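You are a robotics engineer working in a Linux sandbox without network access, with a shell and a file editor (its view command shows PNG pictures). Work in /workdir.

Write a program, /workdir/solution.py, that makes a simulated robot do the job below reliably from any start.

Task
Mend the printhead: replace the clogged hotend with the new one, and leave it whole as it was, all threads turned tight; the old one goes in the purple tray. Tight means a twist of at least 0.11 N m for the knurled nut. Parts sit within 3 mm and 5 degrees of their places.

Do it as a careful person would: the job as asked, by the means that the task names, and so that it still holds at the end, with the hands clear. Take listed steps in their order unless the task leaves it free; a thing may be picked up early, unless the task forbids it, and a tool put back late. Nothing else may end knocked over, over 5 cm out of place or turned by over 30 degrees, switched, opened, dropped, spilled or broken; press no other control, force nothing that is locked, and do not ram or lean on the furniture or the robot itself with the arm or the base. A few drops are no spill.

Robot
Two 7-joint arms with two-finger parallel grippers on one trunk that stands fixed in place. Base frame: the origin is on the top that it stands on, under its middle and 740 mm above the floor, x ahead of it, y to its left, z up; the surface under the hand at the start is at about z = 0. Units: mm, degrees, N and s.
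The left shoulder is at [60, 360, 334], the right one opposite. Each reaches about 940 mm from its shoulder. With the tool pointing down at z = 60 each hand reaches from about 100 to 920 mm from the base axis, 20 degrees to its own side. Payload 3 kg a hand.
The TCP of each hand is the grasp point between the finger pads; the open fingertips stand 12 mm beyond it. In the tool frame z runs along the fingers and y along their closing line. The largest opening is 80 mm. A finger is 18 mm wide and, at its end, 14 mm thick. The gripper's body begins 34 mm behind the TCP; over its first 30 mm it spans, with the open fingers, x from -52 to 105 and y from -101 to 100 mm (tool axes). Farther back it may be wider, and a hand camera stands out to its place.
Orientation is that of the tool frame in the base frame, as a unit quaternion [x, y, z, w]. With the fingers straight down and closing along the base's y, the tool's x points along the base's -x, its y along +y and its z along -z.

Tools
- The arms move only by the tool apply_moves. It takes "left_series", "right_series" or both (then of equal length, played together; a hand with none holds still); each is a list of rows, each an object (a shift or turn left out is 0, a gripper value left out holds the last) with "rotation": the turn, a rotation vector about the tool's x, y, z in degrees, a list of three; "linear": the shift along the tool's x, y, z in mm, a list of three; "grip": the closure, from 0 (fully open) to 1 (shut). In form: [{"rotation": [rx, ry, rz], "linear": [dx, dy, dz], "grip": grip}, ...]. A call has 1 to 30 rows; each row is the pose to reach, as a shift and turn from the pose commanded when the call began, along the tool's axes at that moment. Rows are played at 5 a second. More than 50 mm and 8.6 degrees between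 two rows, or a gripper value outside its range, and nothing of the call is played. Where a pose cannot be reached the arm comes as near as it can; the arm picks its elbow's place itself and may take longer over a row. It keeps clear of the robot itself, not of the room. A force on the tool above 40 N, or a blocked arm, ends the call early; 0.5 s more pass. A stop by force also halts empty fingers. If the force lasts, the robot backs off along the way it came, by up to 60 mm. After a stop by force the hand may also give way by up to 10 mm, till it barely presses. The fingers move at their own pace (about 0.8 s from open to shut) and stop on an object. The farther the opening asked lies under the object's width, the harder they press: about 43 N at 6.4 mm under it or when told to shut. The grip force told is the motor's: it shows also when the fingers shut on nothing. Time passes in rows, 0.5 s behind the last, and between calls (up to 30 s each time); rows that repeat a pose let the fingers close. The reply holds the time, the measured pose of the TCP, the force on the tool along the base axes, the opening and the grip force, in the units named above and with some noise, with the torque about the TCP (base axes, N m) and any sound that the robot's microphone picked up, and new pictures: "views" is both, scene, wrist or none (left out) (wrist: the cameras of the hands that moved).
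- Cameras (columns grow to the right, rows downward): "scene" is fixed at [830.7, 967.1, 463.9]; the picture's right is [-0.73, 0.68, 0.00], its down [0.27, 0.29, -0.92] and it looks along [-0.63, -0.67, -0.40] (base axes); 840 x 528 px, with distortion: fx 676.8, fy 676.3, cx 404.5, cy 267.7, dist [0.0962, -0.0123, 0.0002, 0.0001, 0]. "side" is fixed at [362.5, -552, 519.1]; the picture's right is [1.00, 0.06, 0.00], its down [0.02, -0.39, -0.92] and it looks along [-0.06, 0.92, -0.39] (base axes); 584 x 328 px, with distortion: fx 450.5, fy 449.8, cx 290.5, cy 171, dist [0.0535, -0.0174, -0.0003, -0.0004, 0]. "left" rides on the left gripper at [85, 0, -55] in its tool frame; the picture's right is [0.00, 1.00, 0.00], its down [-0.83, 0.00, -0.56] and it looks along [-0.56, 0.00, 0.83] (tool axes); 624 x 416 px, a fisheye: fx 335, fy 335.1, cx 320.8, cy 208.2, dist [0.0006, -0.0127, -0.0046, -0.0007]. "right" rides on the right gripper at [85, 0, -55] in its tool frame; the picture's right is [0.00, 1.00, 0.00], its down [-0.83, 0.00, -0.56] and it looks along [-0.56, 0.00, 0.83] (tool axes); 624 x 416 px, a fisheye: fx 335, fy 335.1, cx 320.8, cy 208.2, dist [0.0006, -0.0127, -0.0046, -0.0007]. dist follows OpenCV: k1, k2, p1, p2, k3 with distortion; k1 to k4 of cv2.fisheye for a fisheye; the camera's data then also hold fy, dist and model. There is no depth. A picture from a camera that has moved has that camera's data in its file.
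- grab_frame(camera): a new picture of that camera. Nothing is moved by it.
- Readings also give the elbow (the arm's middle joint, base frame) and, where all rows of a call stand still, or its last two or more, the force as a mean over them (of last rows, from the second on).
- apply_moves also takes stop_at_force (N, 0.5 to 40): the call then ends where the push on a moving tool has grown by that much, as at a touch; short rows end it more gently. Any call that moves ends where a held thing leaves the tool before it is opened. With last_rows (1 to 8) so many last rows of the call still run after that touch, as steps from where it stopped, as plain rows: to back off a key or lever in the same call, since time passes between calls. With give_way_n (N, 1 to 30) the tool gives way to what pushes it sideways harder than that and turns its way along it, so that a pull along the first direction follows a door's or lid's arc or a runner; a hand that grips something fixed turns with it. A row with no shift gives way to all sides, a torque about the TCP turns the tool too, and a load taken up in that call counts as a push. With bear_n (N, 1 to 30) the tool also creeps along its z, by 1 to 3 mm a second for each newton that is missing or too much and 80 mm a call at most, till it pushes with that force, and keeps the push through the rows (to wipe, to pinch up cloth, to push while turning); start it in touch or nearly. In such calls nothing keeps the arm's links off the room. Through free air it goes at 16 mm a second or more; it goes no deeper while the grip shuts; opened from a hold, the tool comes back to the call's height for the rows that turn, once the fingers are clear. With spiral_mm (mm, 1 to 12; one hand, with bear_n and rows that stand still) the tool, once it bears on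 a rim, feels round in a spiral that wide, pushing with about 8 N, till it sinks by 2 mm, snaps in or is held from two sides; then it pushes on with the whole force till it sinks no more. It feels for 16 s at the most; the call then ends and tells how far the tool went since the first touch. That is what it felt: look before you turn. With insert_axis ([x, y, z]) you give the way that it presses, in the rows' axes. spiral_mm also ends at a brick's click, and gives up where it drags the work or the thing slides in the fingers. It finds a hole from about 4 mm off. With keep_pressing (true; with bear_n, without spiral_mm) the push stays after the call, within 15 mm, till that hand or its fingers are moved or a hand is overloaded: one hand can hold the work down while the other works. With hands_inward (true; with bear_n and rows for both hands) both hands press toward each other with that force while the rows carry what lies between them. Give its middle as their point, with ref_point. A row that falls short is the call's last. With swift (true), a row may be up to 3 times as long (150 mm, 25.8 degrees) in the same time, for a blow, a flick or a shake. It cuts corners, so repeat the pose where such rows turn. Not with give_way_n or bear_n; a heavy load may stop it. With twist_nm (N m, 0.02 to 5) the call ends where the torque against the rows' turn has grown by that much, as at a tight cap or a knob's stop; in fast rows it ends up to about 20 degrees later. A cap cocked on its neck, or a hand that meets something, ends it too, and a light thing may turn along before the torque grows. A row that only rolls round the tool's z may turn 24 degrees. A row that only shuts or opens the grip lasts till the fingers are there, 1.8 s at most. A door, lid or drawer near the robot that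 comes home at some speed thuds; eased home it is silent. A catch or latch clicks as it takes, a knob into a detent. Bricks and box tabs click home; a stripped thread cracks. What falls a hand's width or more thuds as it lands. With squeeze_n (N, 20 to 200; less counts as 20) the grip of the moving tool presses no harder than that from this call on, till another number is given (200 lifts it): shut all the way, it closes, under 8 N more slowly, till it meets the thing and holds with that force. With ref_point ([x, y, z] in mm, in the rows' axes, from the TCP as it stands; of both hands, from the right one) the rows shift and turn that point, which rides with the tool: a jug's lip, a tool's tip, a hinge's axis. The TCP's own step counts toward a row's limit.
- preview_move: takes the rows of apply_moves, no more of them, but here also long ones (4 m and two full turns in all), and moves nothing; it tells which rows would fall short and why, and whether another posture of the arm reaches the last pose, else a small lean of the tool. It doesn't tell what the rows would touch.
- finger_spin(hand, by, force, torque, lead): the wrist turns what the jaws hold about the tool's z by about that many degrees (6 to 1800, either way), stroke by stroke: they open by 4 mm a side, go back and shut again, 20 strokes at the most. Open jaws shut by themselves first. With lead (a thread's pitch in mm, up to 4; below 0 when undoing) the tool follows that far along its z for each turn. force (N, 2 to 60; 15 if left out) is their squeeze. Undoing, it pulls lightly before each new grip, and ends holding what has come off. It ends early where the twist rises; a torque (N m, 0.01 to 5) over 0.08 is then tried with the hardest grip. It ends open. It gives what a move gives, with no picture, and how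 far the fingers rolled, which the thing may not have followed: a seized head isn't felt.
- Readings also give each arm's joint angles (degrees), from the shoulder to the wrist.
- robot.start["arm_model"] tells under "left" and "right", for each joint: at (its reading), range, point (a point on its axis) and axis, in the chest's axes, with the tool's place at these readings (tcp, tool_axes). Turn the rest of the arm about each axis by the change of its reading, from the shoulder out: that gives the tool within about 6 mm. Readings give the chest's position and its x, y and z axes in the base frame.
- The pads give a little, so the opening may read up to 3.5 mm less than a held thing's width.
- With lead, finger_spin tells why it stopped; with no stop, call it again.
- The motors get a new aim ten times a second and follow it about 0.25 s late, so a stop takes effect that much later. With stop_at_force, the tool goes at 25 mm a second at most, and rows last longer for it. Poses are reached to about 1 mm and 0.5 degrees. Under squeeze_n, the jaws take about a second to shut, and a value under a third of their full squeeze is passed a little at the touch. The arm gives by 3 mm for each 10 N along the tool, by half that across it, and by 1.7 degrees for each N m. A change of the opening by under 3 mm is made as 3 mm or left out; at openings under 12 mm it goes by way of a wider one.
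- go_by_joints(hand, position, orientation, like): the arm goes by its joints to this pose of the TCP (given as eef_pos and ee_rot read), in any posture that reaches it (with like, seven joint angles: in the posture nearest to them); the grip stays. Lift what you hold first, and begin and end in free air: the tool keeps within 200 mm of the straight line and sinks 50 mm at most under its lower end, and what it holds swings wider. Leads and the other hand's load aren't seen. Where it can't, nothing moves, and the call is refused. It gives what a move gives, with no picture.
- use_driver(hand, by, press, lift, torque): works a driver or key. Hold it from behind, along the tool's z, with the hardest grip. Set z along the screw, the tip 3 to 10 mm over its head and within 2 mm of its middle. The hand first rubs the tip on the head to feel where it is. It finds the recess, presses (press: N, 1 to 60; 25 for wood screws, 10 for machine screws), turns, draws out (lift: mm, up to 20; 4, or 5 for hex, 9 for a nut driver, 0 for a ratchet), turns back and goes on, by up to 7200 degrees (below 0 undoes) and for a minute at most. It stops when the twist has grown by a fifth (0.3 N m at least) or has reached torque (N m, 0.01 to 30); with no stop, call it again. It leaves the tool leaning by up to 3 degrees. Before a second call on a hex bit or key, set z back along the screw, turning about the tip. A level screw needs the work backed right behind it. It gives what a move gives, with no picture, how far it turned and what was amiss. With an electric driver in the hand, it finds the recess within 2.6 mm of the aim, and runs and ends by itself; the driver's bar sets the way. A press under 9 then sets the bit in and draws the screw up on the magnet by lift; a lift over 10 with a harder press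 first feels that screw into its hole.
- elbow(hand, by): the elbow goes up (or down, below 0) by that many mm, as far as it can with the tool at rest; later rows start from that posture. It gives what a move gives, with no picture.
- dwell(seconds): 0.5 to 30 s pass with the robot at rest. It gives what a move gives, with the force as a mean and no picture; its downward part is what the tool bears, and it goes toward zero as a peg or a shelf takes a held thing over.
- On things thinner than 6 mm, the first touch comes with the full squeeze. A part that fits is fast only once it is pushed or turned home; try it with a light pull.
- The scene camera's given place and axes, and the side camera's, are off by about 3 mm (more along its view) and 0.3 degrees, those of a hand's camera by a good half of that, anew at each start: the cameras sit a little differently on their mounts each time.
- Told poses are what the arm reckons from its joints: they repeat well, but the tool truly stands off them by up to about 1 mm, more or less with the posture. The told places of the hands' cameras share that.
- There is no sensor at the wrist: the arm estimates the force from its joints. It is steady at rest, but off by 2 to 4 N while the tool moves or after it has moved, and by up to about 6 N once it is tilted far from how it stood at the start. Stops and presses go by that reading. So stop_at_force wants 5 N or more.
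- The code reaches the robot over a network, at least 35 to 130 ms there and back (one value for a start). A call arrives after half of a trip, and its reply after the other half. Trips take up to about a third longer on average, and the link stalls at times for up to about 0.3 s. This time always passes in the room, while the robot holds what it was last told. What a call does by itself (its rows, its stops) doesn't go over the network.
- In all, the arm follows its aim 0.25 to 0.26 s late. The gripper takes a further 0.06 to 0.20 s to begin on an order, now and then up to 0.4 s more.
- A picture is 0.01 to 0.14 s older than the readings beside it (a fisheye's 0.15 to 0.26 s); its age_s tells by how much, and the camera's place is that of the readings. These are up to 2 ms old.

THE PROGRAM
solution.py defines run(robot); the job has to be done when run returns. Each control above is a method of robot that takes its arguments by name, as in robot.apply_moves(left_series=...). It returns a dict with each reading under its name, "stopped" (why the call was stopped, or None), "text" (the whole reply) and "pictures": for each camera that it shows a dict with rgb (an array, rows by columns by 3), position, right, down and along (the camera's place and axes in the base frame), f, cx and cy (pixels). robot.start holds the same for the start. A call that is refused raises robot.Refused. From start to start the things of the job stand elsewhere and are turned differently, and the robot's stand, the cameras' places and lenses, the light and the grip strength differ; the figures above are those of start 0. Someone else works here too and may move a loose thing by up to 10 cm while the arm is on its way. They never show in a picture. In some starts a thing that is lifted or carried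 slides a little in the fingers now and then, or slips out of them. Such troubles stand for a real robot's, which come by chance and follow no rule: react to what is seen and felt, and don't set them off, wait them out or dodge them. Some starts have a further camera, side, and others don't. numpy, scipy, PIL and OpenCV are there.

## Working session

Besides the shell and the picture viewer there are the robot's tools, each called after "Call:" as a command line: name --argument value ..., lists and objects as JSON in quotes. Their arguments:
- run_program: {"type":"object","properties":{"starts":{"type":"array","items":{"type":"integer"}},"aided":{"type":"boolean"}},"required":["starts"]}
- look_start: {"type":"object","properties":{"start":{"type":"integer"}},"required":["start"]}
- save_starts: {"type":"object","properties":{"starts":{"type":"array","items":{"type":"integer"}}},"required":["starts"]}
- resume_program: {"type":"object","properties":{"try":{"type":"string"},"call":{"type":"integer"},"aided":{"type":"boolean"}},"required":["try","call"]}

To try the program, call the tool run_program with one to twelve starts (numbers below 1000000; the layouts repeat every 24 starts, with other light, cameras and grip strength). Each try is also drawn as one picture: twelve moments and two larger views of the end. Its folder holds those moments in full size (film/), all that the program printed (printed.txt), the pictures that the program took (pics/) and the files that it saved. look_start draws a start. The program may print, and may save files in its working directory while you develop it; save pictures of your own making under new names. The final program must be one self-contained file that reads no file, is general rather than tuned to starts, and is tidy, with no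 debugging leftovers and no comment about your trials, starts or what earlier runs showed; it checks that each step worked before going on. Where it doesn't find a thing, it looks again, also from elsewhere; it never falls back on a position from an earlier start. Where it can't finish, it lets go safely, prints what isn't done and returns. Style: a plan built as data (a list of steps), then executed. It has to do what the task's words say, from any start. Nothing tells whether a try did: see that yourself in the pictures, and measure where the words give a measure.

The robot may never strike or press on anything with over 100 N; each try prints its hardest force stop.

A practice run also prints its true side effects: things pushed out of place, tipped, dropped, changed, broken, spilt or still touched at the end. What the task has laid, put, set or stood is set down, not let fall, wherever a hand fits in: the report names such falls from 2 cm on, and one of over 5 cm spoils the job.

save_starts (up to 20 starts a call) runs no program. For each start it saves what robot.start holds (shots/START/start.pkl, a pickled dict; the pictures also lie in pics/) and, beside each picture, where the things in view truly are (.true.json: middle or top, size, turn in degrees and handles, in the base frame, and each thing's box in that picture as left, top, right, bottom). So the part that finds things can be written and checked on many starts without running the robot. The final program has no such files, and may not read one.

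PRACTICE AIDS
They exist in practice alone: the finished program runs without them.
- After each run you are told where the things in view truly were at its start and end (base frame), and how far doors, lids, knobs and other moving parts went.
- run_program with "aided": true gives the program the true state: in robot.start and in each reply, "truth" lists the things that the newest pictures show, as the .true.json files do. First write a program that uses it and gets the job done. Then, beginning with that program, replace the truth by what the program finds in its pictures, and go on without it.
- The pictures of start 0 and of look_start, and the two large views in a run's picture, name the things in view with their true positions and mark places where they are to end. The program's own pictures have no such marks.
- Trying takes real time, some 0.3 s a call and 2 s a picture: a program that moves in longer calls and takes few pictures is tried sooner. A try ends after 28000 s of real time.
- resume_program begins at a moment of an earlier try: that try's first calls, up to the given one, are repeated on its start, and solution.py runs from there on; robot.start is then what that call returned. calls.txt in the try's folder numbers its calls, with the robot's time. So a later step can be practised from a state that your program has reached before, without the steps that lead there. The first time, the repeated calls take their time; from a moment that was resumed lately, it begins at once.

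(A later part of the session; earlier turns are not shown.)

```bash
cd /workdir; grep -n "====\|!!!" runs/017_start148/log.txt runs/017_start149/log.txt runs/017_start145/log.txt | cut -c1-200
```

```text
runs/017_start148/log.txt:1:==== step 0 find the things after call 0 clock 0.0 real 0
runs/017_start148/log.txt:33:==== step 1 measure the head after call 30 clock 42.2 real 128
runs/017_start148/log.txt:51:==== step 2 undo the front nut after call 42 clock 68.8 real 199
runs/017_start148/log.txt:79:==== step 3 undo the rear nut after call 72 clock 144.4 real 677
runs/017_start148/log.txt:112:==== step 4 take off the grille after call 107 clock 231.3 real 1459
runs/017_start148/log.txt:133:==== step 5 take off the fan after call 129 clock 256.9 real 1528
runs/017_start148/log.txt:154:==== step 6 take off the shroud after call 151 clock 283.1 real 1590
runs/017_start148/log.txt:175:==== step 7 take off the cooling duct after call 173 clock 309.4 real 1655
runs/017_start148/log.txt:196:==== step 8 take off the neck clamp after call 195 clock 337.4 real 1744
runs/017_start148/log.txt:218:==== step 9 put the clogged hotend in the purple tray after call 218 clock 367.8 real 1830
runs/017_start148/log.txt:245:==== step 10 put in the new hotend after call 242 clock 397.8 real 1908
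runs/017_start148/log.txt:276:==== step 11 put on the neck clamp after call 268 clock 431.4 real 2006
runs/017_start148/log.txt:308:==== step 12 put on the cooling duct after call 294 clock 460.6 real 2109
runs/017_start148/log.txt:336:==== step 13 put on the shroud after call 319 clock 489.4 real 2184
runs/017_start148/log.txt:364:==== step 14 put on the fan after call 344 clock 515.4 real 2244
runs/017_start148/log.txt:392:==== step 15 put on the grille after call 369 clock 542.0 real 2311
runs/017_start148/log.txt:420:==== step 16 turn the rear nut tight after call 394 clock 566.3 real 2398
runs/017_start148/log.txt:465:==== step 17 turn the front nut tight after call 436 clock 685.9 real 3640
runs/017_start148/log.txt:515:==== step 18 take the hands away after call 481 clock 803.6 real 4448
runs/017_start148/log.txt:520:!!! finished, real 4474 s, clock 815
runs/017_start149/log.txt:1:==== step 0 find the things after call 0 clock 0.0 real 0
runs/017_start149/log.txt:32:==== step 1 measure the head after call 29 clock 41.2 real 128
runs/017_start149/log.txt:58:==== step 2 undo the front nut after call 48 clock 87.8 real 254
runs/017_start149/log.txt:91:==== step 3 undo the rear nut after call 80 clock 171.8 real 812
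runs/017_start149/log.txt:120:==== step 4 take off the grille after call 112 clock 250.0 real 1470
runs/017_start149/log.txt:143:==== step 5 take off the fan after call 136 clock 277.7 real 1541
runs/017_start149/log.txt:166:==== step 6 take off the shroud after call 160 clock 307.1 real 1610
runs/017_start149/log.txt:189:==== step 7 take off the cooling duct after call 184 clock 342.3 real 1705
runs/017_start149/log.txt:219:==== step 8 take off the neck clamp after call 213 clock 390.1 real 1839
runs/017_start149/log.txt:241:==== step 9 put the clogged hotend in the purple tray after call 236 clock 420.8 real 1928
runs/017_start149/log.txt:265:==== step 10 put in the new hotend after call 260 clock 453.3 real 2023
runs/017_start149/log.txt:299:==== step 11 put on the neck clamp after call 289 clock 483.4 real 2111
runs/017_start149/log.txt:327:==== step 12 put on the cooling duct after call 314 clock 513.0 real 2204
runs/017_start149/log.txt:360:==== step 13 put on the shroud after call 344 clock 551.7 real 2293
runs/017_start149/log.txt:393:==== step 14 put on the fan after call 374 clock 594.3 real 2416
runs/017_start149/log.txt:421:==== step 15 put on the grille after call 399 clock 621.4 real 2511
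runs/017_start149/log.txt:453:==== step 16 turn the rear nut tight after call 428 clock 652.0 real 2606
runs/017_start149/log.txt:496:==== step 17 turn the front nut tight after call 470 clock 779.7 real 3699
runs/017_start149/log.txt:539:==== step 18 take the hands away after call 512 clock 890.3 real 4437
runs/017_start149/log.txt:545:!!! finished, real 4466 s, clock 902
runs/017_start145/log.txt:1:==== step 0 find the things after call 0 clock 0.0 real 0
runs/017_start145/log.txt:33:==== step 1 measure the head after call 30 clock 45.0 real 127
runs/017_start145/log.txt:61:==== step 2 undo the front nut after call 49 clock 90.1 real 240
runs/017_start145/log.txt:92:==== step 3 undo the rear nut after call 81 clock 176.0 real 785
runs/017_start145/log.txt:124:==== step 4 take off the grille after call 115 clock 262.0 real 1574
runs/017_start145/log.txt:147:==== step 5 take off the fan after call 139 clock 292.3 real 1644
runs/017_start145/log.txt:172:==== step 6 take off the shroud after call 165 clock 330.0 real 1759
runs/017_start145/log.txt:196:==== step 7 take off the cooling duct after call 190 clock 367.0 real 1853
runs/017_start145/log.txt:220:==== step 8 take off the neck clamp after call 215 clock 414.6 real 1998
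runs/017_start145/log.txt:244:==== step 9 put the clogged hotend in the purple tray after call 240 clock 453.3 real 2102
runs/017_start145/log.txt:269:==== step 10 put in the new hotend after call 265 clock 488.7 real 2195
runs/017_start145/log.txt:304:==== step 11 put on the neck clamp after call 294 clock 526.1 real 2269
runs/017_start145/log.txt:332:==== step 12 put on the cooling duct after call 319 clock 554.6 real 2350
runs/017_start145/log.txt:366:==== step 13 put on the shroud after call 350 clock 601.7 real 2487
runs/017_start145/log.txt:396:==== step 14 put on the fan after call 377 clock 642.6 real 2600
runs/017_start145/log.txt:429:==== step 15 put on the grille after call 407 clock 680.0 real 2694
runs/017_start145/log.txt:461:==== step 16 turn the rear nut tight after call 436 clock 715.6 real 2772
runs/017_start145/log.txt:485:!!! Trying to turn the rear nut tight: the fingers have not got the rear nut
runs/017_start145/log.txt:495:!!! Trying to turn the rear nut tight: the fingers have not got the rear nut
runs/017_start145/log.txt:505:!!! Trying to turn the rear nut tight: the fingers have not got the rear nut
runs/017_start145/log.txt:515:!!! Trying to turn the rear nut tight: the fingers have not got the rear nut
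runs/017_start145/log.txt:525:!!! Trying to turn the rear nut tight: the fingers have not got the rear nut
runs/017_start145/log.txt:535:!!! Trying to turn the rear nut tight: the fingers have not got the rear nut
runs/017_start145/log.txt:536:!!! FAILED at 16 turn the rear nut tight
```

View /workdir/runs/017_start148/film.png

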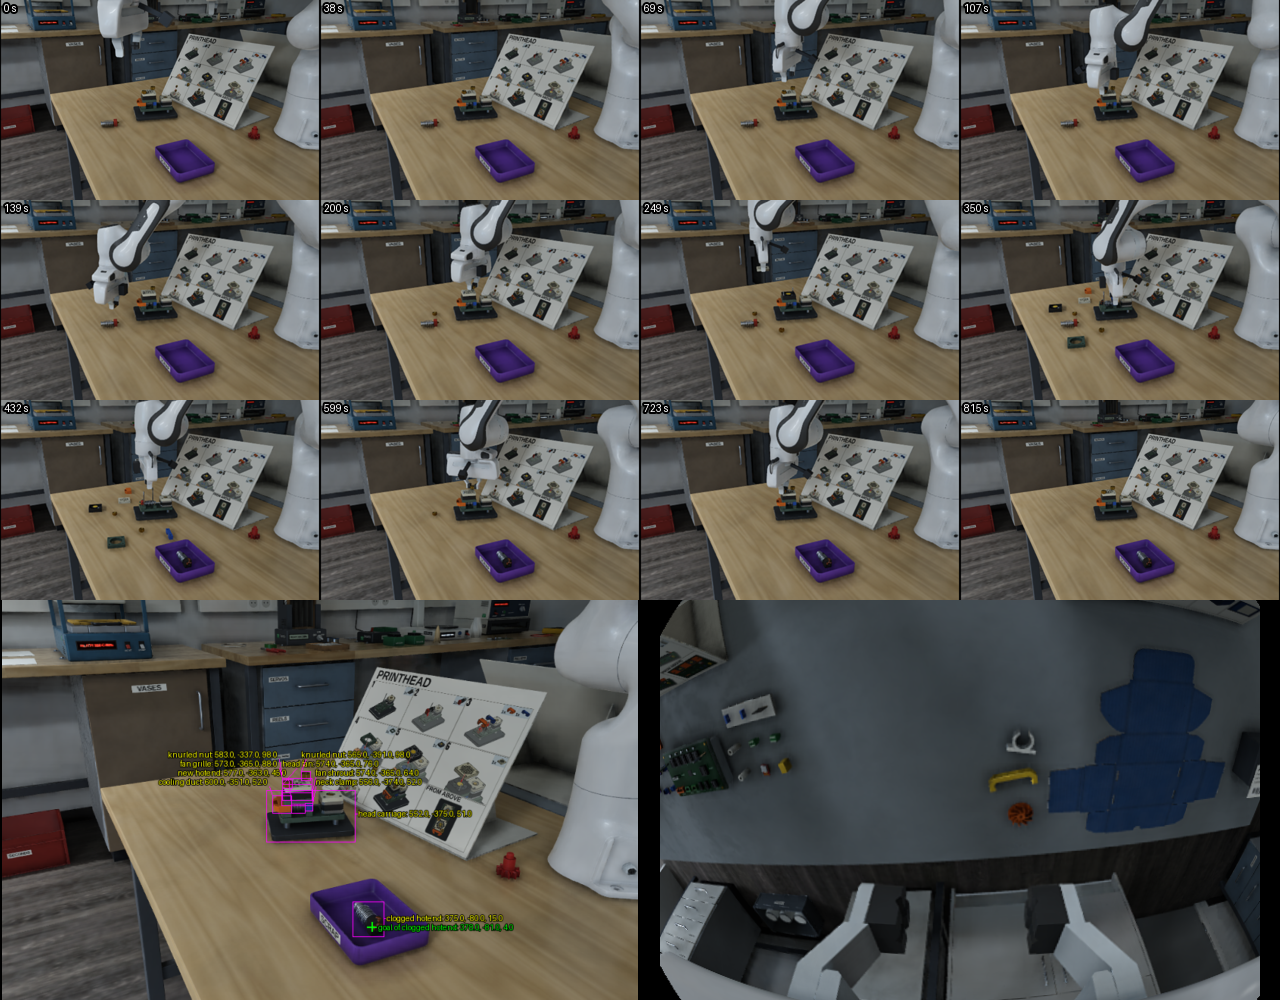

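```bash
cd /workdir; sed -n 461,496p runs/017_start145/log.txt | cut -c1-220; echo; sed -n 420,520p runs/017_start148/log.txt | cut -c1-250
```

```text
==== step 16 turn the rear nut tight after call 436 clock 715.6 real 2772
438 717.7  0+ 1s l rise<travel<approach [ 587.4 -231.5  155.3] n2 e[-0.1  0.2 -0.3] F [0 0 0] w 59.2 0.1 [49 60 -1 50  1 69 71]
439 721.2  0+ 5s l swing<travel<approach [ 515.4 -134.8  155.2] e[ 0.  -0.2  0.2] F [0 0 1] w 59.2 0.0 [ 48  33  -1  98   0  48 -44]
441 722.5  0+ 2s l move<visit<pick [ 515.9 -134.8   52.6] n3 e[-0.2  0.5 -0.6] F [1 0 2] w 34.2 0.1 [ 47  44   0  97   0  39 -44]
442 723.2  0+ 1s l grip<look<visit [ 515.6 -134.4   52.1] n1 e[ 0.2  0.2 -0.1] F [0 0 1] w 34.2 0.2 [ 47  44   0  97   0  39 -44]
      pic 47 look<visit<pick
        match trial rear nut q 0.71 [ 0.16 -0.24  0.07  0.    0.   -0.  ] true d[-0.4 -0.8] dz 0.2 dyaw -0.0 tilt 0
444 724.1  0+ 2s l move<straddle<pick [ 515.6 -134.4   52.1] n1 e[ 0.4 -0.  -0.1] F [0 0 1] w 34.2 0.1 [ 47  44   0  97   0  39 -44]
445 727.1  0+ 7s l feel<straddle<pick [ 515.6 -135.1   14.4] n12 e[-0.3 -0.  -0.2] F [0 0 2] w 34.2 0.0 [ 47  48   0  95   0  36 -43]
446 728.3  0+ 3s l grip<close_on<pick [ 515.6 -135.2   14.5] n1 e[-0.4 -0.  -0.3] F [0 0 2] w 17.1 16.4 [ 47  48   0  95   0  36 -43]
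448 730.1  0+ 5s l rise<pick<bring [ 515.4 -134.5  155. ] n6 e[ 0.3 -0.2  0. ] F [0 1 0] w 17.1 16.9 [ 48  33   0  98   0  48 -44]
449 733.0  0+11s l swing<travel<approach [ 576.4 -257.8  155.3] e[-0.2 -0.1  0.3] dq[-1.  0.  3. -1. -3.  1.  1.] F [0 0 1] w 17.1 16.4 [  52   69   -6   34    5   77 -108]
451 734.3  0+ 3s l move<thread_on<fasten [ 576.4 -257.6  126.1] n3 e[-0.1 -0.2 -0.7] F [0 1 1] w 17.1 15.7 [  52   70   -5   37    5   73 -108]
452 735.0  0+ 3s l grip<look<thread_on [ 576.3 -257.5  125.3] n1 e[-0.2 -0.3  0.1] F [0 0 1] w 17.1 17.4 [  52   70   -5   37    5   73 -108]
      pic 48 look<thread_on<fasten
        match <genexpr> rear nut q 0.50 [ 0.03 -0.09 -0.03 -0.   -0.   -0.  ] true d[-0.3 -0.4] dz -0.1 dyaw 0.0 tilt 0
        match <genexpr> rear nut q 0.62 [ 0.16 -3.46 -2.26 -1.12 -0.   -0.  ] true d[-3.4 -1.8] dz -2.3 dyaw -0.0 tilt 0
        match follow_head carriage q 0.81 [-0.24  0.03  0.    0.    0.   -0.07] true d[-0.5 -0.9] dz 0.1 dyaw -0.0 tilt 0
454 736.2  0+ 3s l move<thread_on<fasten [ 579.4 -256.6  120.4] n2 e[-0.4  0.   0.3] F [0 0 0] w 17.1 17.4 [  52   72   -5   33    5   74 -108]
455 737.6  0+ 9s l feel<thread_on<fasten [ 579.8 -257.   115.3] n4 e[-0.2  0.5 -2.3] F [-1  1  4] w 17.1 17.2 [  52   73   -5   33    5   74 -108]
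456 738.6  0+14s l grip<let_go<fasten [ 579.6 -257.   113. ] n1 e[-0.3  0.5 -0. ] F [0 1 1] w 27.0 0.1 [  52   73   -5   33    5   74 -108]
457 739.4  0+ 1s l move<fasten<_run_code [ 576.8 -257.5  110.7] n1 e[-0.1 -0.3 -0.3] F [0 1 1] w 27.0 0.0 [  52   72   -5   36    5   72 -108]
   PREVIEW reachable<roll_range<strokes 16 left hand would fall short: row 16 (row 16: joint 7 at its end (1 is at the shoulder); short by 0.0 mm and 55.0 degrees; another posture of the arm reaches the last pose)
460 744.7  0+13s l strokes<fasten<_run_code [ 577.2 -257.7  110.5] n20 e[ 0.1 -0.2 -0.6] F [1 0 1] w 15.1 0.0 [  49   72    2   35   -3   73 -167]
!!! Trying to turn the rear nut tight: the fingers have not got the rear nut
462 745.7  0+ 2s l rise<back_off<_run_code [ 576.8 -258.   155.1] n2 e[-0.   0.3 -0.1] F [0 0 0] w 15.1 0.0 [  49   69    3   34   -3   76 -166]
464 746.8  0+ 2s l move<over<fasten [ 576.9 -258.   133.1] n1 e[ 0.1  0.3 -1. ] F [1 0 1] w 15.1 0.0 [  49   70    3   36   -3   74 -166]
465 747.8  0+ 2s l grip<look<over [ 576.6 -258.1  132.4] n1 e[-0.1  0.5 -0.3] F [1 0 0] w 26.1 0.1 [  49   70    3   36   -3   74 -166]
      pic 49 look<over<fasten
        match follow_head carriage q 0.81 [0.17 0.49 0.   0.   0.   0.26] true d[-0.9 -1. ] dz 0.1 dyaw 0.2 tilt 0
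467 748.7  0+ 2s l move<straddle<fasten [ 576.6 -258.   132.3] n1 e[ 0.1  0.1 -0.2] F [1 0 0] w 26.1 0.0 [  49   70    3   36   -3   74 -166]
468 751.1  0+ 4s l feel<straddle<fasten [ 576.4 -257.9  110.2] n9 e[-0.1  0.2  0.2] F [0 1 1] w 26.1 0.0 [  49   72    3   36   -3   72 -166]
   PREVIEW reachable<roll_range<strokes 21 left hand would fall short: row 16, 17, 18, 19, 20, 21 (row 16: joint 7 at its end (1 is at the shoulder); short by 0.0 mm and 115.0 degrees; another posture of the arm reaches 
470 755.9  0+ 8s l strokes<fasten<_run_code [ 576.7 -258.1  110.6] n18 e[ 0.2  0.2 -0.6] F [1 0 1] w 15.1 0.1 [  49   72    3   36   -3   72 -166]
!!! Trying to turn the rear nut tight: the fingers have not got the rear nut
472 757.0  0+ 2s l rise<back_off<_run_code [ 576.4 -257.9  154.4] n2 e[-0.1  0.2  0.6] F [0 0 0] w 15.1 0.1 [  49   69    3   35   -3   76 -166]

==== step 16 turn the rear nut tight after call 394 clock 566.3 real 2398
396 569.4  0+ 2s r rise<travel<approach [ 573.1 -363.6  155. ] n2 e[0.2 0.2 0. ] F [-1  3  0] w 59.1 0.1 [  4  10  -5 135   1  35 -29]
397 570.8  0+ 3s r swing<travel<approach [ 547.6 -217.7  154.8] e[-0.6  0.3 -0.2] F [0 0 1] w 59.1 0.0 [ 16  10   1 136   0  34 -54]
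399 572.0  0+ 2s r move<visit<pick [ 548.8 -218.1   52.4] n3 e[-0.1 -0.6 -0.3] F [1 2 2] w 34.0 0.1 [ 15  24   1 134  -1  21 -54]
400 572.8  0+ 1s r grip<look<visit [ 548.1 -218.3   52.1] n1 e[ 0.3 -0.   0. ] F [0 1 1] w 34.0 0.0 [ 15  24   1 135  -1  21 -54]
      pic 46 look<visit<pick
        match trial rear nut q 0.58 [-0.5   0.07 -0.13  0.    0.   -0.  ] true d[0.4 0.5] dz -0.1 dyaw 0.0 tilt 0
        sightings rear nut [([548.0, -220.0], 0)]
        match trial rear nut q 0.52 [0.04 2.95 0.1  0.   0.   0.  ] true d[0.3 1. ] dz 0.2 dyaw -0.0 tilt 0
402 573.9  0+ 2s r move<straddle<pick [ 548.3 -217.6   52. ] n1 e[0.1 0.1 0.1] F [-1  2  1] w 34.0 0.1 [ 15  24   1 134  -1  21 -54]
403 576.8  0+ 6s r feel<straddle<pick [ 548.2 -218.3   13.5] n12 e[ 0.8 -0.   0.4] F [1 2 4] w 34.0 0.0 [ 15  30   1 133  -1  17 -53]
404 578.0  0+ 3s r grip<close_on<pick [ 548.3 -218.4   13.6] n1 e[ 0.9 -0.2  0.3] F [1 2 4] w 17.1 17.8 [ 15  30   1 133  -1  17 -53]
406 579.8  0+ 5s r rise<pick<bring [ 547.6 -218.   155.5] n6 e[ 0.7  0.6 -0.5] F [2 2 2] w 17.1 17.4 [ 14  10   2 136  -1  35 -54]
407 581.9  0+ 6s r swing<travel<approach [ 564.3 -391.5  154.7] e[-0.4 -0.1 -0.3] F [0 4 1] w 17.1 17.4 [ 12  10 -15 136   4  34 -94]
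409 583.4  0+ 4s r move<thread_on<fasten [ 564.7 -391.6  124.7] n4 e[ 0.2 -0.   0. ] F [-1  2  0] w 17.1 17.5 [ 11  14 -14 136   6  30 -95]
410 584.1  0+ 3s r grip<look<thread_on [ 564.7 -391.5  124.9] n1 e[ 0.1 -0.  -0.2] F [-1  2  1] w 17.1 17.7 [ 11  14 -14 136   6  30 -95]
      pic 47 look<thread_on<fasten
        match <genexpr> rear nut q 0.44 [-0.24 -0.08 -0.05  0.    0.   -0.  ] true d[-0.1  0.4] dz 0.2 dyaw -0.0 tilt 0
        match <genexpr> rear nut q 0.54 [-0.24  0.55  0.3   2.47 -0.   -0.  ] true d[-0.2 -0.2] dz 0.5 dyaw 0.0 tilt 0
        match follow_head carriage q 0.74 [0.44 0.11 0.   0.   0.   0.37] true d[-0.3  0.6] dz 0.1 dyaw 0.6 tilt 0
412 585.4  0+ 3s r move<thread_on<fasten [ 564.1 -390.4  117.3] n2 e[-0.1  0.3  0.1] F [-1  2  1] w 17.1 17.6 [ 11  15 -13 136   7  29 -96]
413 586.7  0+15s r feel<thread_on<fasten [ 564.5 -390.5  109.6] n4 e[-0.  -0.1  0.1] F [-1  2  3] w 17.1 17.3 [ 10  16 -13 136   8  28 -96]
414 587.7  0+19s r grip<let_go<fasten [ 564.5 -390.5  109.6] n1 e[-0.  -0.1  0.1] F [0 2 2] w 27.2 0.1 [ 10  16 -13 136   8  28 -96]
415 588.5  0+ 1s r move<fasten<_run_code [ 564.4 -390.5  110.7] n1 e[ 0.3  0.  -0.3] F [0 2 1] w 27.2 0.0 [ 10  16 -13 136   8  28 -96]
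418 593.0  0+84s r strokes<fasten<_run_code [ 564.5 -390.3  110.3] n16 e[-0.1  0.  -0.4] F [-1  3  0] w 17.3 16.5 [ 43  22 -44 135  29  32  69]
419 599.4  0+98s r strokes<fasten<_run_code [ 564.5 -390.6  109. ] n24 e[-0.4  0.1  0.4] F [ 2 -2  1] w 17.3 16.9 [ 44  23 -44 135  30  32  69]
420 605.8  0+84s r strokes<fasten<_run_code [ 564.5 -390.4  109.2] n24 e[-0.2  0.1 -0.3] F [-2  1  2] w 16.9 16.3 [ 43  22 -44 135  30  32  69]
421 607.2  0+27s r feel<comes_off<fasten [ 564.5 -390.4  109.3] n6 e[-0.2  0.1  9.6] F [-2  2  2] w 17.1 15.8 [ 43  22 -44 135  29  32  69] stopped in row 4 (right hand): the force on the tool changed by as much as was asked; the commanded pose now l
422 608.0  0+18s r move<comes_off<fasten [ 564.5 -390.4  109.3] n1 e[-0.2  0.1 -0.4] F [-1  2  2] w 16.9 15.9 [ 43  22 -44 135  29  32  69]
423 614.2  0+93s r strokes<fasten<_run_code [ 564.5 -390.6  108.7] n24 e[-0.4  0.1 -0.3] F [-1  2  2] w 17.5 16.8 [ 42  22 -43 135  29  32  69]
424 620.7  0+112s r strokes<fasten<_run_code [ 564.4 -390.6  108.4] n24 e[-0.4 -0.  -0.5] F [0 2 1] w 17.1 16.5 [ 42  22 -43 135  29  32  69]
425 626.9  0+102s r strokes<fasten<_run_code [ 564.4 -390.7  107.8] n24 e[-0.5 -0.  -0.4] F [0 3 1] w 16.9 18.0 [ 42  22 -43 135  30  32  68]
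426 633.0  0+107s r strokes<fasten<_run_code [ 564.4 -390.9  107.1] n24 e[-0.7 -0.  -0.2] F [1 0 1] w 17.5 17.0 [ 42  22 -43 135  29  32  69]
427 639.2  0+96s r strokes<fasten<_run_code [ 564.5 -390.7  106.6] n24 e[-0.5  0.1 -0.1] F [ 0 -1  1] w 16.9 16.7 [ 42  22 -43 135  29  32  69]
428 645.4  0+59s r strokes<fasten<_run_code [ 564.6 -390.   106.4] n24 e[ 0.2  0.1 -0.4] F [0 2 5] w 17.5 18.9 [ 42  22 -42 135  29  31  69]
429 651.6  0+42s r strokes<fasten<_run_code [ 564.6 -390.2  105.9] n24 e[ 0.   0.1 -0.4] F [0 2 4] w 17.3 23.2 [ 41  22 -42 135  29  31  69]
430 657.8  0+43s r strokes<fasten<_run_code [ 564.6 -390.   105.6] n24 e[ 0.2  0.1 -0.6] F [0 2 2] w 17.3 23.2 [ 41  22 -41 135  29  31  69]
431 659.2  0+ 9s r grip<fasten<_run_code [ 564.4 -390.1  105. ] n1 e[ 0.1 -0.1 -0. ] F [-1  2  2] w 25.1 0.0 [ 41  22 -41 135  29  31  68]
432 683.2  0+172s r tighten<fasten<_run_code [ 564.9 -391.   104.9]  F [1 2 3] w 27.9 0.1 [ 14  17 -16 136  10  28 -42] fingers rolled: 54.0 strokes: 3 stopped: the twist at the wrist rose to the torque asked for
433 684.2  0+ 3s r move<seated<fasten [ 564.4 -390.9  125.1] n1 e[ 0.4  0.3 -0. ] F [2 2 1] w 27.9 0.0 [ 14  14 -17 136   8  31 -41]
434 684.9  0+ 1s r move<seated<fasten [ 564.6 -391.   125.2] n1 e[ 0.3  0.2 -0.1] F [2 2 0] w 27.9 0.0 [ 14  14 -17 136   8  31 -41]
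435 685.9  0+ 2s r grip<look<seated [ 564.6 -391.   125.1] n1 e[ 0.3  0.2 -0. ] F [2 2 0] w 40.1 0.1 [ 14  14 -17 136   8  31 -41]
      pic 48 look<seated<fasten
        match follow_head carriage q 0.80 [-1.27 -0.1   0.    0.    0.   -0.76] true d[ 0.2 -0.2] dz 0.1 dyaw -0.2 tilt 0
        match follow_part rear nut q 0.52 [ 0.54 -0.04 -2.97  0.    0.   -0.  ] true d[-0.4  0.3] dz 0.1 dyaw -0.0 tilt 0
==== step 17 turn the front nut tight after call 436 clock 685.9 real 3640
438 688.4  0+ 3s r rise<travel<approach [ 564.4 -391.1  155.7] n2 e[ 0.5  0.2 -0.7] F [-1  1  2] w 40.1 0.0 [ 15  10 -18 136   5  35 -39]
439 692.3  0+ 8s r swing<travel<approach [ 692.6 -314.   154.8] e[ 0.1  0.1 -0.2] F [0 3 2] w 40.1 0.0 [   6   27   -1  108    1   44 -174]
441 693.7  0+ 2s r move<visit<pick [ 692.8 -313.5   52.1] n3 e[ 0.2 -0.6 -0.1] F [-1  1  4] w 34.0 0.0 [   6   39   -2  107    2   34 -175]
442 694.5  0+ 2s r grip<look<visit [ 692.4 -313.7   52.1] n1 e[-0.2 -0.4 -0.1] F [-1  1  3] w 34.0 0.1 [   6   39   -2  107    2   34 -175]
      pic 49 look<visit<pick
        match trial front nut q 0.64 [-0.47 -0.1   0.06  0.    0.    0.  ] true d[-0.5  0.3] dz 0.1 dyaw -0.0 tilt 0
        sightings front nut [([693.0, -314.0], 0)]
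        match trial front nut q 0.69 [-0.19  0.4  -0.06  0.    0.    0.  ] true d[-0.6  0.3] dz 0.0 dyaw -0.0 tilt 0
444 695.5  0+ 2s r move<straddle<pick [ 692.4 -313.7   52.1] n1 e[ 0.  -0.  -0.1] F [-1  1  3] w 34.0 0.1 [   6   39   -2  107    2   34 -175]
445 698.5  0+ 7s r feel<straddle<pick [ 691.9 -314.1   14.2] n12 e[-0.4  0.4 -0.2] F [0 1 2] w 34.0 0.0 [   5   43   -1  106    2   31 -175]
446 699.5  0+ 3s r grip<close_on<pick [ 692.8 -314.1   14. ] n1 e[0.5 0.4 0. ] F [0 0 2] w 17.5 16.7 [   5   43   -1  105    2   31 -175]
448 701.4  0+ 9s r rise<pick<bring [ 692.2 -313.4  155.2] n6 e[-0.2 -0.3 -0.2] F [0 1 1] w 17.5 17.7 [   6   27   -2  108    1   45 -174]
449 703.2  0+ 6s r swing<travel<approach [ 582.1 -338.1  155.4] e[-0.8 -0.3  0.4] F [0 2 1] w 17.5 17.6 [   0   12    2  133   -1   36 -174]
451 704.4  0+ 4s r move<thread_on<fasten [ 583.2 -337.6  125.1] n3 e[ 0.3 -0.3 -0. ] F [-1  1  2] w 17.5 17.1 [   0   16    2  133   -1   32 -174]
452 705.2  0+ 2s r grip<look<thread_on [ 583.1 -337.7  125. ] n1 e[ 0.2 -0.2  0.1] F [-1  1  2] w 17.5 17.2 [   0   16    2  133   -1   32 -174]
      pic 50 look<thread_on<fasten
        match <genexpr> front nut q 0.70 [ 0.38  0.89  0.03 -0.    0.   -0.  ] true d[-0.5  0.3] dz 0.0 dyaw 0.0 tilt 0
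        match <genexpr> front nut q 0.85 [ 0.36 -0.21 -0.51 -2.34  0.    0.  ] true d[-1.6  0.4] dz -0.5 dyaw 0.0 tilt 0
        match follow_head carriage q 0.78 [0.15 0.47 0.   0.   0.   0.1 ] true d[-0.3 -0.3] dz 0.1 dyaw -0.1 tilt 0
454 706.6  0+ 5s r move<thread_on<fasten [ 583.1 -337.7  118.4] n2 e[0.6 0.1 0.2] F [1 3 0] w 17.5 17.6 [   0   16    2  133   -1   31 -174]
455 708.0  0+ 7s r feel<thread_on<fasten [ 582.3 -337.4  113.2] n4 e[-0.3 -0.2 -2.3] F [-2  0  7] w 17.5 17.4 [   0   17    2  133   -1   30 -174]
456 709.4  0+10s r grip<let_go<fasten [ 582.3 -337.4  113.1] n1 e[-0.3 -0.2 -2.2] F [1 1 2] w 27.4 0.1 [   0   17    2  133   -1   30 -174]
457 710.1  0+ 2s r move<fasten<_run_code [ 581.7 -337.9  109.9] n1 e[-0.2  0.4  0.5] F [-2  2  1] w 27.4 0.1 [   0   18    2  133   -1   30 -174]
   PREVIEW reachable<roll_range<strokes 21 right hand would fall short: row 16, 17, 18, 19, 20, 21 (row 16: joint 7 at its end (1 is at the shoulder); short by 1.0 mm and 86.0 degrees; another posture of the arm reaches the last pose)
459 712.9  0+27s r strokes<fasten<_run_code [ 582.5 -337.3  110.2] n10 e[-0.6  0.3 -0.2] F [0 3 2] w 17.5 17.1 [ 30  20 -26 133  17  31  -6]
460 718.0  0+33s r strokes<fasten<_run_code [ 582.5 -337.3  109.9] n18 e[-0.6  0.3 -0.2] F [1 2 1] w 17.5 17.0 [ 32  20 -28 132  18  31  -7]
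461 723.2  0+30s r strokes<fasten<_run_code [ 582.3 -337.5  109.4] n18 e[-0.4  0.  -0.1] F [5 2 3] w 17.5 16.5 [ 32  20 -28 132  18  31  -7]
462 724.6  0+14s r feel<comes_off<fasten [ 582.1 -337.5  109.6] n6 e[-0.2  0.   9.7] F [0 2 3] w 17.5 17.1 [ 31  20 -28 132  18  31  -7] stopped in row 4 (right hand): the force on the tool changed by as much as was asked; the commanded pose now lies
463 725.4  0+ 8s r move<comes_off<fasten [ 582.1 -337.5  109.6] n1 e[-0.2  0.  -0.3] F [0 1 3] w 17.5 16.8 [ 31  20 -28 132  18  31  -7]
464 730.6  0+30s r strokes<fasten<_run_code [ 581.9 -337.4  109.4] n18 e[-0.   0.1 -0.4] F [0 2 2] w 17.5 16.7 [ 31  20 -27 133  18  31  -6]
465 735.8  0+34s r strokes<fasten<_run_code [ 582.3 -337.4  108.1] n18 e[-0.4  0.1  0.5] F [2 2 2] w 17.5 17.1 [ 30  20 -26 132  18  31  -6]
466 740.9  0+37s r strokes<fasten<_run_code [ 582.2 -337.4  108.1] n18 e[-0.3  0.1  0.2] F [0 1 1] w 17.5 17.2 [ 31  20 -27 133  17  30  -6]
467 746.1  0+33s r strokes<fasten<_run_code [ 582.4 -337.5  108.2] n18 e[-0.5  0.  -0.3] F [3 4 0] w 17.5 16.7 [ 31  20 -27 133  18  30  -6]
468 751.3  0+37s r strokes<fasten<_run_code [ 582.8 -337.4  107.5] n18 e[-0.9  0.2  0.1] F [3 2 2] w 17.5 17.3 [ 30  20 -26 133  18  30  -6]
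469 756.3  0+40s r strokes<fasten<_run_code [ 582.9 -337.4  107.6] n18 e[-1.   0.2 -0.4] F [3 3 1] w 17.5 17.1 [ 30  20 -26 132  17  30  -6]
470 761.6  0+41s r strokes<fasten<_run_code [ 582.8 -337.4  107.1] n18 e[-0.9  0.2 -0.2] F [1 3 1] w 17.5 16.7 [ 30  20 -26 132  17  30  -6]
471 766.8  0+46s r strokes<fasten<_run_code [ 582.9 -337.5  106.4] n18 e[-1.   0.1  0.1] F [4 3 1] w 17.3 17.5 [ 31  20 -27 132  18  30  -7]
472 772.5  0+53s r strokes<fasten<_run_code [ 581.5 -337.3  106.7] n18 e[ 0.4  0.2 -0.5] F [0 3 0] w 16.9 17.5 [ 30  20 -26 133  17  30  -7]
473 777.5  0+43s r strokes<fasten<_run_code [ 581.7 -337.4  106.6] n18 e[ 0.2  0.1 -0.8] F [0 2 2] w 17.3 24.0 [ 30  20 -26 132  18  30  -7]
474 782.6  0+45s r strokes<fasten<_run_code [ 581.5 -337.3  106.3] n18 e[ 0.4  0.2 -0.8] F [0 3 2] w 17.3 22.0 [ 30  20 -26 133  17  30  -7]
475 787.5  0+41s r strokes<fasten<_run_code [ 581.3 -337.4  105.7] n18 e[ 0.6  0.1 -0.6] F [0 1 2] w 17.3 22.7 [ 30  20 -26 133  17  30  -6]
476 789.0  0+10s r grip<fasten<_run_code [ 581.3 -337.4  105.7] n1 e[ 0.6  0.1 -0.6] F [0 0 2] w 25.3 0.1 [ 30  20 -26 133  17  30  -6]
477 801.1  0+113s r tighten<fasten<_run_code [ 581.6 -337.2  105.5]  F [0 0 3] w 28.1 0.0 [ 31  20 -27 133  19  30   6] fingers rolled: 11.0 strokes: 2 stopped: the twist at the wrist rose to the torque asked for
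478 801.9  0+ 2s r move<seated<fasten [ 581.4 -337.3  125.6] n1 e[ 0.2 -0.2 -0.5] F [1 3 1] w 28.1 0.1 [ 33  18 -29 133  16  32   8]
479 802.7  0+ 3s r move<seated<fasten [ 581.5 -337.6  125.4] n1 e[-0.  -0.4 -0.3] F [1 3 1] w 28.1 0.1 [ 32  18 -29 133  16  32   8]
480 803.6  0+ 2s r grip<look<seated [ 581.5 -337.6  125.3] n1 e[-0.  -0.4 -0.2] F [0 3 1] w 40.1 0.0 [ 32  18 -29 133  16  32   8]
      pic 51 look<seated<fasten
        match follow_head carriage q 0.71 [-0.44 -0.77  0.    0.    0.   -0.5 ] true d[ 0.5 -0.1] dz 0.1 dyaw -0.6 tilt 0
        match follow_part front nut q 0.62 [-0.2   0.04 -3.72  0.    0.   -0.  ] true d[ 0.1 -0.8] dz -0.7 dyaw -0.0 tilt 0
==== step 18 take the hands away after call 481 clock 803.6 real 4448
483 804.9  0+ 2s r rise<travel<withdraw [ 581.6 -336.9  154.9] n2 e[0.1 0.3 0.1] F [1 2 0] w 40.1 0.1 [ 34  14 -31 133  12  36  11]
484 807.6  0+ 6s r swing<travel<withdraw [ 713.  -642.2  613.1] e[ 1.6  1.2 -1.1] F [1 2 3] w 40.1 0.0 [  7   3 -31  99   8  21   0]
485 811.1  0+ 9s r swing<travel<withdraw [ 152.1 -977.   534.7] e[ 1.4 -0.  -0.2] F [2 2 1] w 40.1 0.0 [-65  -5 -17 104   4  52   0]
486 814.6  0+ 9s r swing<travel<withdraw [-315.4 -674.9  490.2] e[-0.   0.1  0.2] dq[ 4.  0. -4. -0. -1.  0.  1.] F [0 0 1] w 40.1 0.2 [-136  -13   -4  109   -1   83    1]
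!!! finished, real 4474 s, clock 815
```

```bash
cd /workdir; grep -v "swing<" runs/017_start164/log.txt | sed -n 1,70p | cut -c1-220
```

```text
==== step 0 find the things after call 0 clock 0.0 real 0
  2   1.7  0+ 3s r rise<travel<travel [ 471.6 -303.9  420.1] n4 e[-0.1  0.2 -0.1] F [ 0 -1  0] w 79.9 0.0 [  3 -26   4 132   2  74   6]
  6   8.7  0+ 3s l rise<travel<survey [579.8  96.6 420.1] n3 e[ 0.   0.4 -0.1] F [0 0 0] w 79.9 0.0 [ 23   4   4 101   0  75  27]
  8  12.3  0+ 1s l grip<look<survey [392.3 692.  429.8] n1 e[ 0.1 -0.2  0.3] F [2 1 0] w 79.9 0.0 [-40   8  -6  93   0 115  -1]
      pic 1 look<survey<look_round
 11  15.3  0+ 3s l grip<look<survey [620.  359.6 430. ] n1 e[-0.  -0.4  0. ] F [2 2 1] w 79.9 0.2 [ -2  18   2  77   0 110   0]
      pic 2 look<survey<look_round
 14  18.3  0+ 2s l grip<look<survey [349.3  15.4 430.1] n1 e[ 0.1  0.1 -0. ] F [2 1 2] w 79.9 0.0 [ 47   7   4  94   0 119   0]
      pic 3 look<survey<look_round
 22  35.0  0+ 4s r grip<look<survey [ 531.6 -579.9  429.9] n1 e[-0.4  0.  -0.1] F [-1 -1  0] w 79.9 0.0 [-26  10   1  89   0 106   0]
      pic 4 look<survey<look_round
 25  37.9  0+ 3s r grip<look<survey [ 658.8 -199.2  429.8] n1 e[-0.1  0.3  0.2] F [ 1 -2  1] w 79.9 0.1 [ 15  36   1  50   0 120   0]
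      pic 5 look<survey<look_round
 28  40.9  0+ 2s r grip<look<survey [318.2   8.4 430.3] n1 e[ 0.3 -0.2 -0.1] F [ 0 -2  0] w 79.9 0.0 [ 53   7   2  94   0 119   0]
      pic 6 look<survey<look_round
        sightings carriage [([188.0, -62.0], 160)]
        sightings tray [([152.0, 166.0], 120)]
        sightings new hotend [([260.0, 324.0], 60)]
==== step 1 measure the head after call 29 clock 40.9 real 119
 38  70.1  0+ 2s l grip<look<calibrate [188.3 -61.7 131.8] n1 e[-0.  -0.4  0.2] F [0 0 0] w 60.1 0.0 [  85    4  -12  149    2   27 -158]
      pic 7 look<calibrate<measure_head
        match trial carriage q 0.16 [-0.35 -1.39 -1.14  0.    0.    3.07] true d[3.8 8.2] dz -1.1 dyaw 0.1 tilt 0
        sightings carriage []
!!! Trying to measure the head: the carriage is not where it was
 48  91.8  0+ 2s r grip<look<find [208.1 -26.  230.4] n1 e[-0.8 -0.6 -0.4] F [ 2 -1  2] w 79.9 0.0 [  66  -23    0  159    0   44 -174]
      pic 8 look<find<measure_head
        sightings carriage []
 51  95.0  0+ 2s r grip<look<find [229.1 -62.3 230. ] n1 e[-0.9  0.3 -0. ] F [0 1 0] w 79.9 0.1 [  62  -28   -1  163   -1   45 -119]
      pic 9 look<find<measure_head
        sightings carriage []
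 61 117.4  0+ 2s l grip<look<find [167.3 -25.4 229.8] n1 e[0.  0.4 0.2] F [1 0 0] w 79.9 0.1 [ 77 -16  -3 153  -1  43  16]
      pic 10 look<find<measure_head
        sightings carriage []
 65 125.5  0+ 2s l grip<look<survey [258.7 785.2 430.1] n1 e[ 0.6 -0.4  0.3] F [2 1 0] w 79.9 0.0 [-60   7  -6  93   0 115   0]
      pic 11 look<survey<find
 68 128.4  0+ 2s l grip<look<survey [586.6 551.4 429.6] n1 e[-0.4 -0.3  0.2] F [-1  2  1] w 79.9 0.1 [-20  18   0  77   0 110   0]
      pic 12 look<survey<find
 71 131.4  0+ 2s l grip<look<survey [449.6 134.4 430.2] n1 e[-0.  -0.6 -0.3] F [0 1 1] w 79.9 0.1 [ 25   8   5  93   0 119   1]
      pic 13 look<survey<find
 79 146.1  0+ 1s r grip<look<survey [ 427.1 -726.9  430.5] n1 e[ 1.1  0.1 -0. ] F [ 0 -1  1] w 79.9 0.0 [-49  10   4  89  -1 106   1]
      pic 14 look<survey<find
 82 148.8  0+ 1s r grip<look<survey [ 677.6 -413.9  430.4] n1 e[ 0.2  0.1 -0.3] F [ 0 -2  1] w 79.9 0.2 [ -6  36   1  50   0 120   0]
      pic 15 look<survey<find
 85 151.7  0+ 3s r grip<look<survey [ 427.8 -101.5  429.9] n1 e[0.3 0.8 0.4] F [0 0 2] w 79.9 0.0 [ 33   8   2  93   0 119   0]
      pic 16 look<survey<find
        sightings carriage []
!!! Trying to measure the head: the carriage is nowhere to be seen
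 88 159.6  0+ 1s r grip<look<find [208.3 -25.6 230.6] n1 e[-0.3 -0.6 -0.6] F [1 0 1] w 79.9 0.0 [  67  -23    0  159    0   44 -174]
      pic 17 look<find<measure_head
        sightings carriage [([186.0, -64.0], 160)]
 98 183.1  0+ 1s l grip<look<calibrate [185.6 -63.3 132.6] n1 e[ 0.3  0.8 -0.6] F [2 1 0] w 60.1 0.0 [ 50   4  23 149  -4  27  87]
      pic 18 look<calibrate<measure_head
        match trial carriage q 0.21 [-1.74  5.13 -3.59  0.    0.    2.66] true d[ 0.7 -0.3] dz -3.6 dyaw -0.3 tilt 0
        sightings carriage [([186.0, -70.0], 150)]
        match trial carriage q 0.05 [ 3.88 -1.02 -0.81  0.    0.    6.38] true d[-4.5  2.8] dz -0.8 dyaw -6.6 tilt 0
!!! Trying to measure the head: the carriage is not where it was
108 206.4  0+ 1s r grip<look<find [207.  -28.  229.8] n1 e[-0.3  0.2  0.2] F [3 0 3] w 79.9 0.0 [  66  -23    0  160    0   44 -174]
      pic 19 look<find<measure_head
        sightings carriage []
111 209.6  0+ 2s r grip<look<find [228.4 -64.3 230.2] n1 e[ 0.4  0.3 -0.2] F [0 2 1] w 79.9 0.2 [  61  -28   -1  163    0   45 -119]
      pic 20 look<find<measure_head
        sightings carriage []
121 231.1  0+ 2s l grip<look<find [165.2 -26.9 230. ] n1 e[ 0.5  0.5 -0. ] F [0 0 0] w 79.9 0.0 [ 77 -16  -2 153   0  43  15]
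      pic 21 look<find<measure_head
        sightings carriage []
125 237.4  0+ 2s l grip<look<survey [454.8 616.1 429.9] n1 e[-0.5 -0.2 -0.3] F [2 0 0] w 79.9 0.0 [-33   8   0  92   0 115   0]
      pic 22 look<survey<find
128 240.5  0+ 1s l grip<look<survey [608.4 243.4 429.5] n1 e[-0.8 -0.   0.2] F [0 2 0] w 79.9 0.0 [ 12  18   1  77   0 110   0]
      pic 23 look<survey<find
131 243.7  0+ 2s l grip<look<survey [271.4 -37.4 429.5] n1 e[-0.4  0.1  0.3] F [2 0 0] w 79.9 0.0 [ 60   7   2  94   0 119   0]
```

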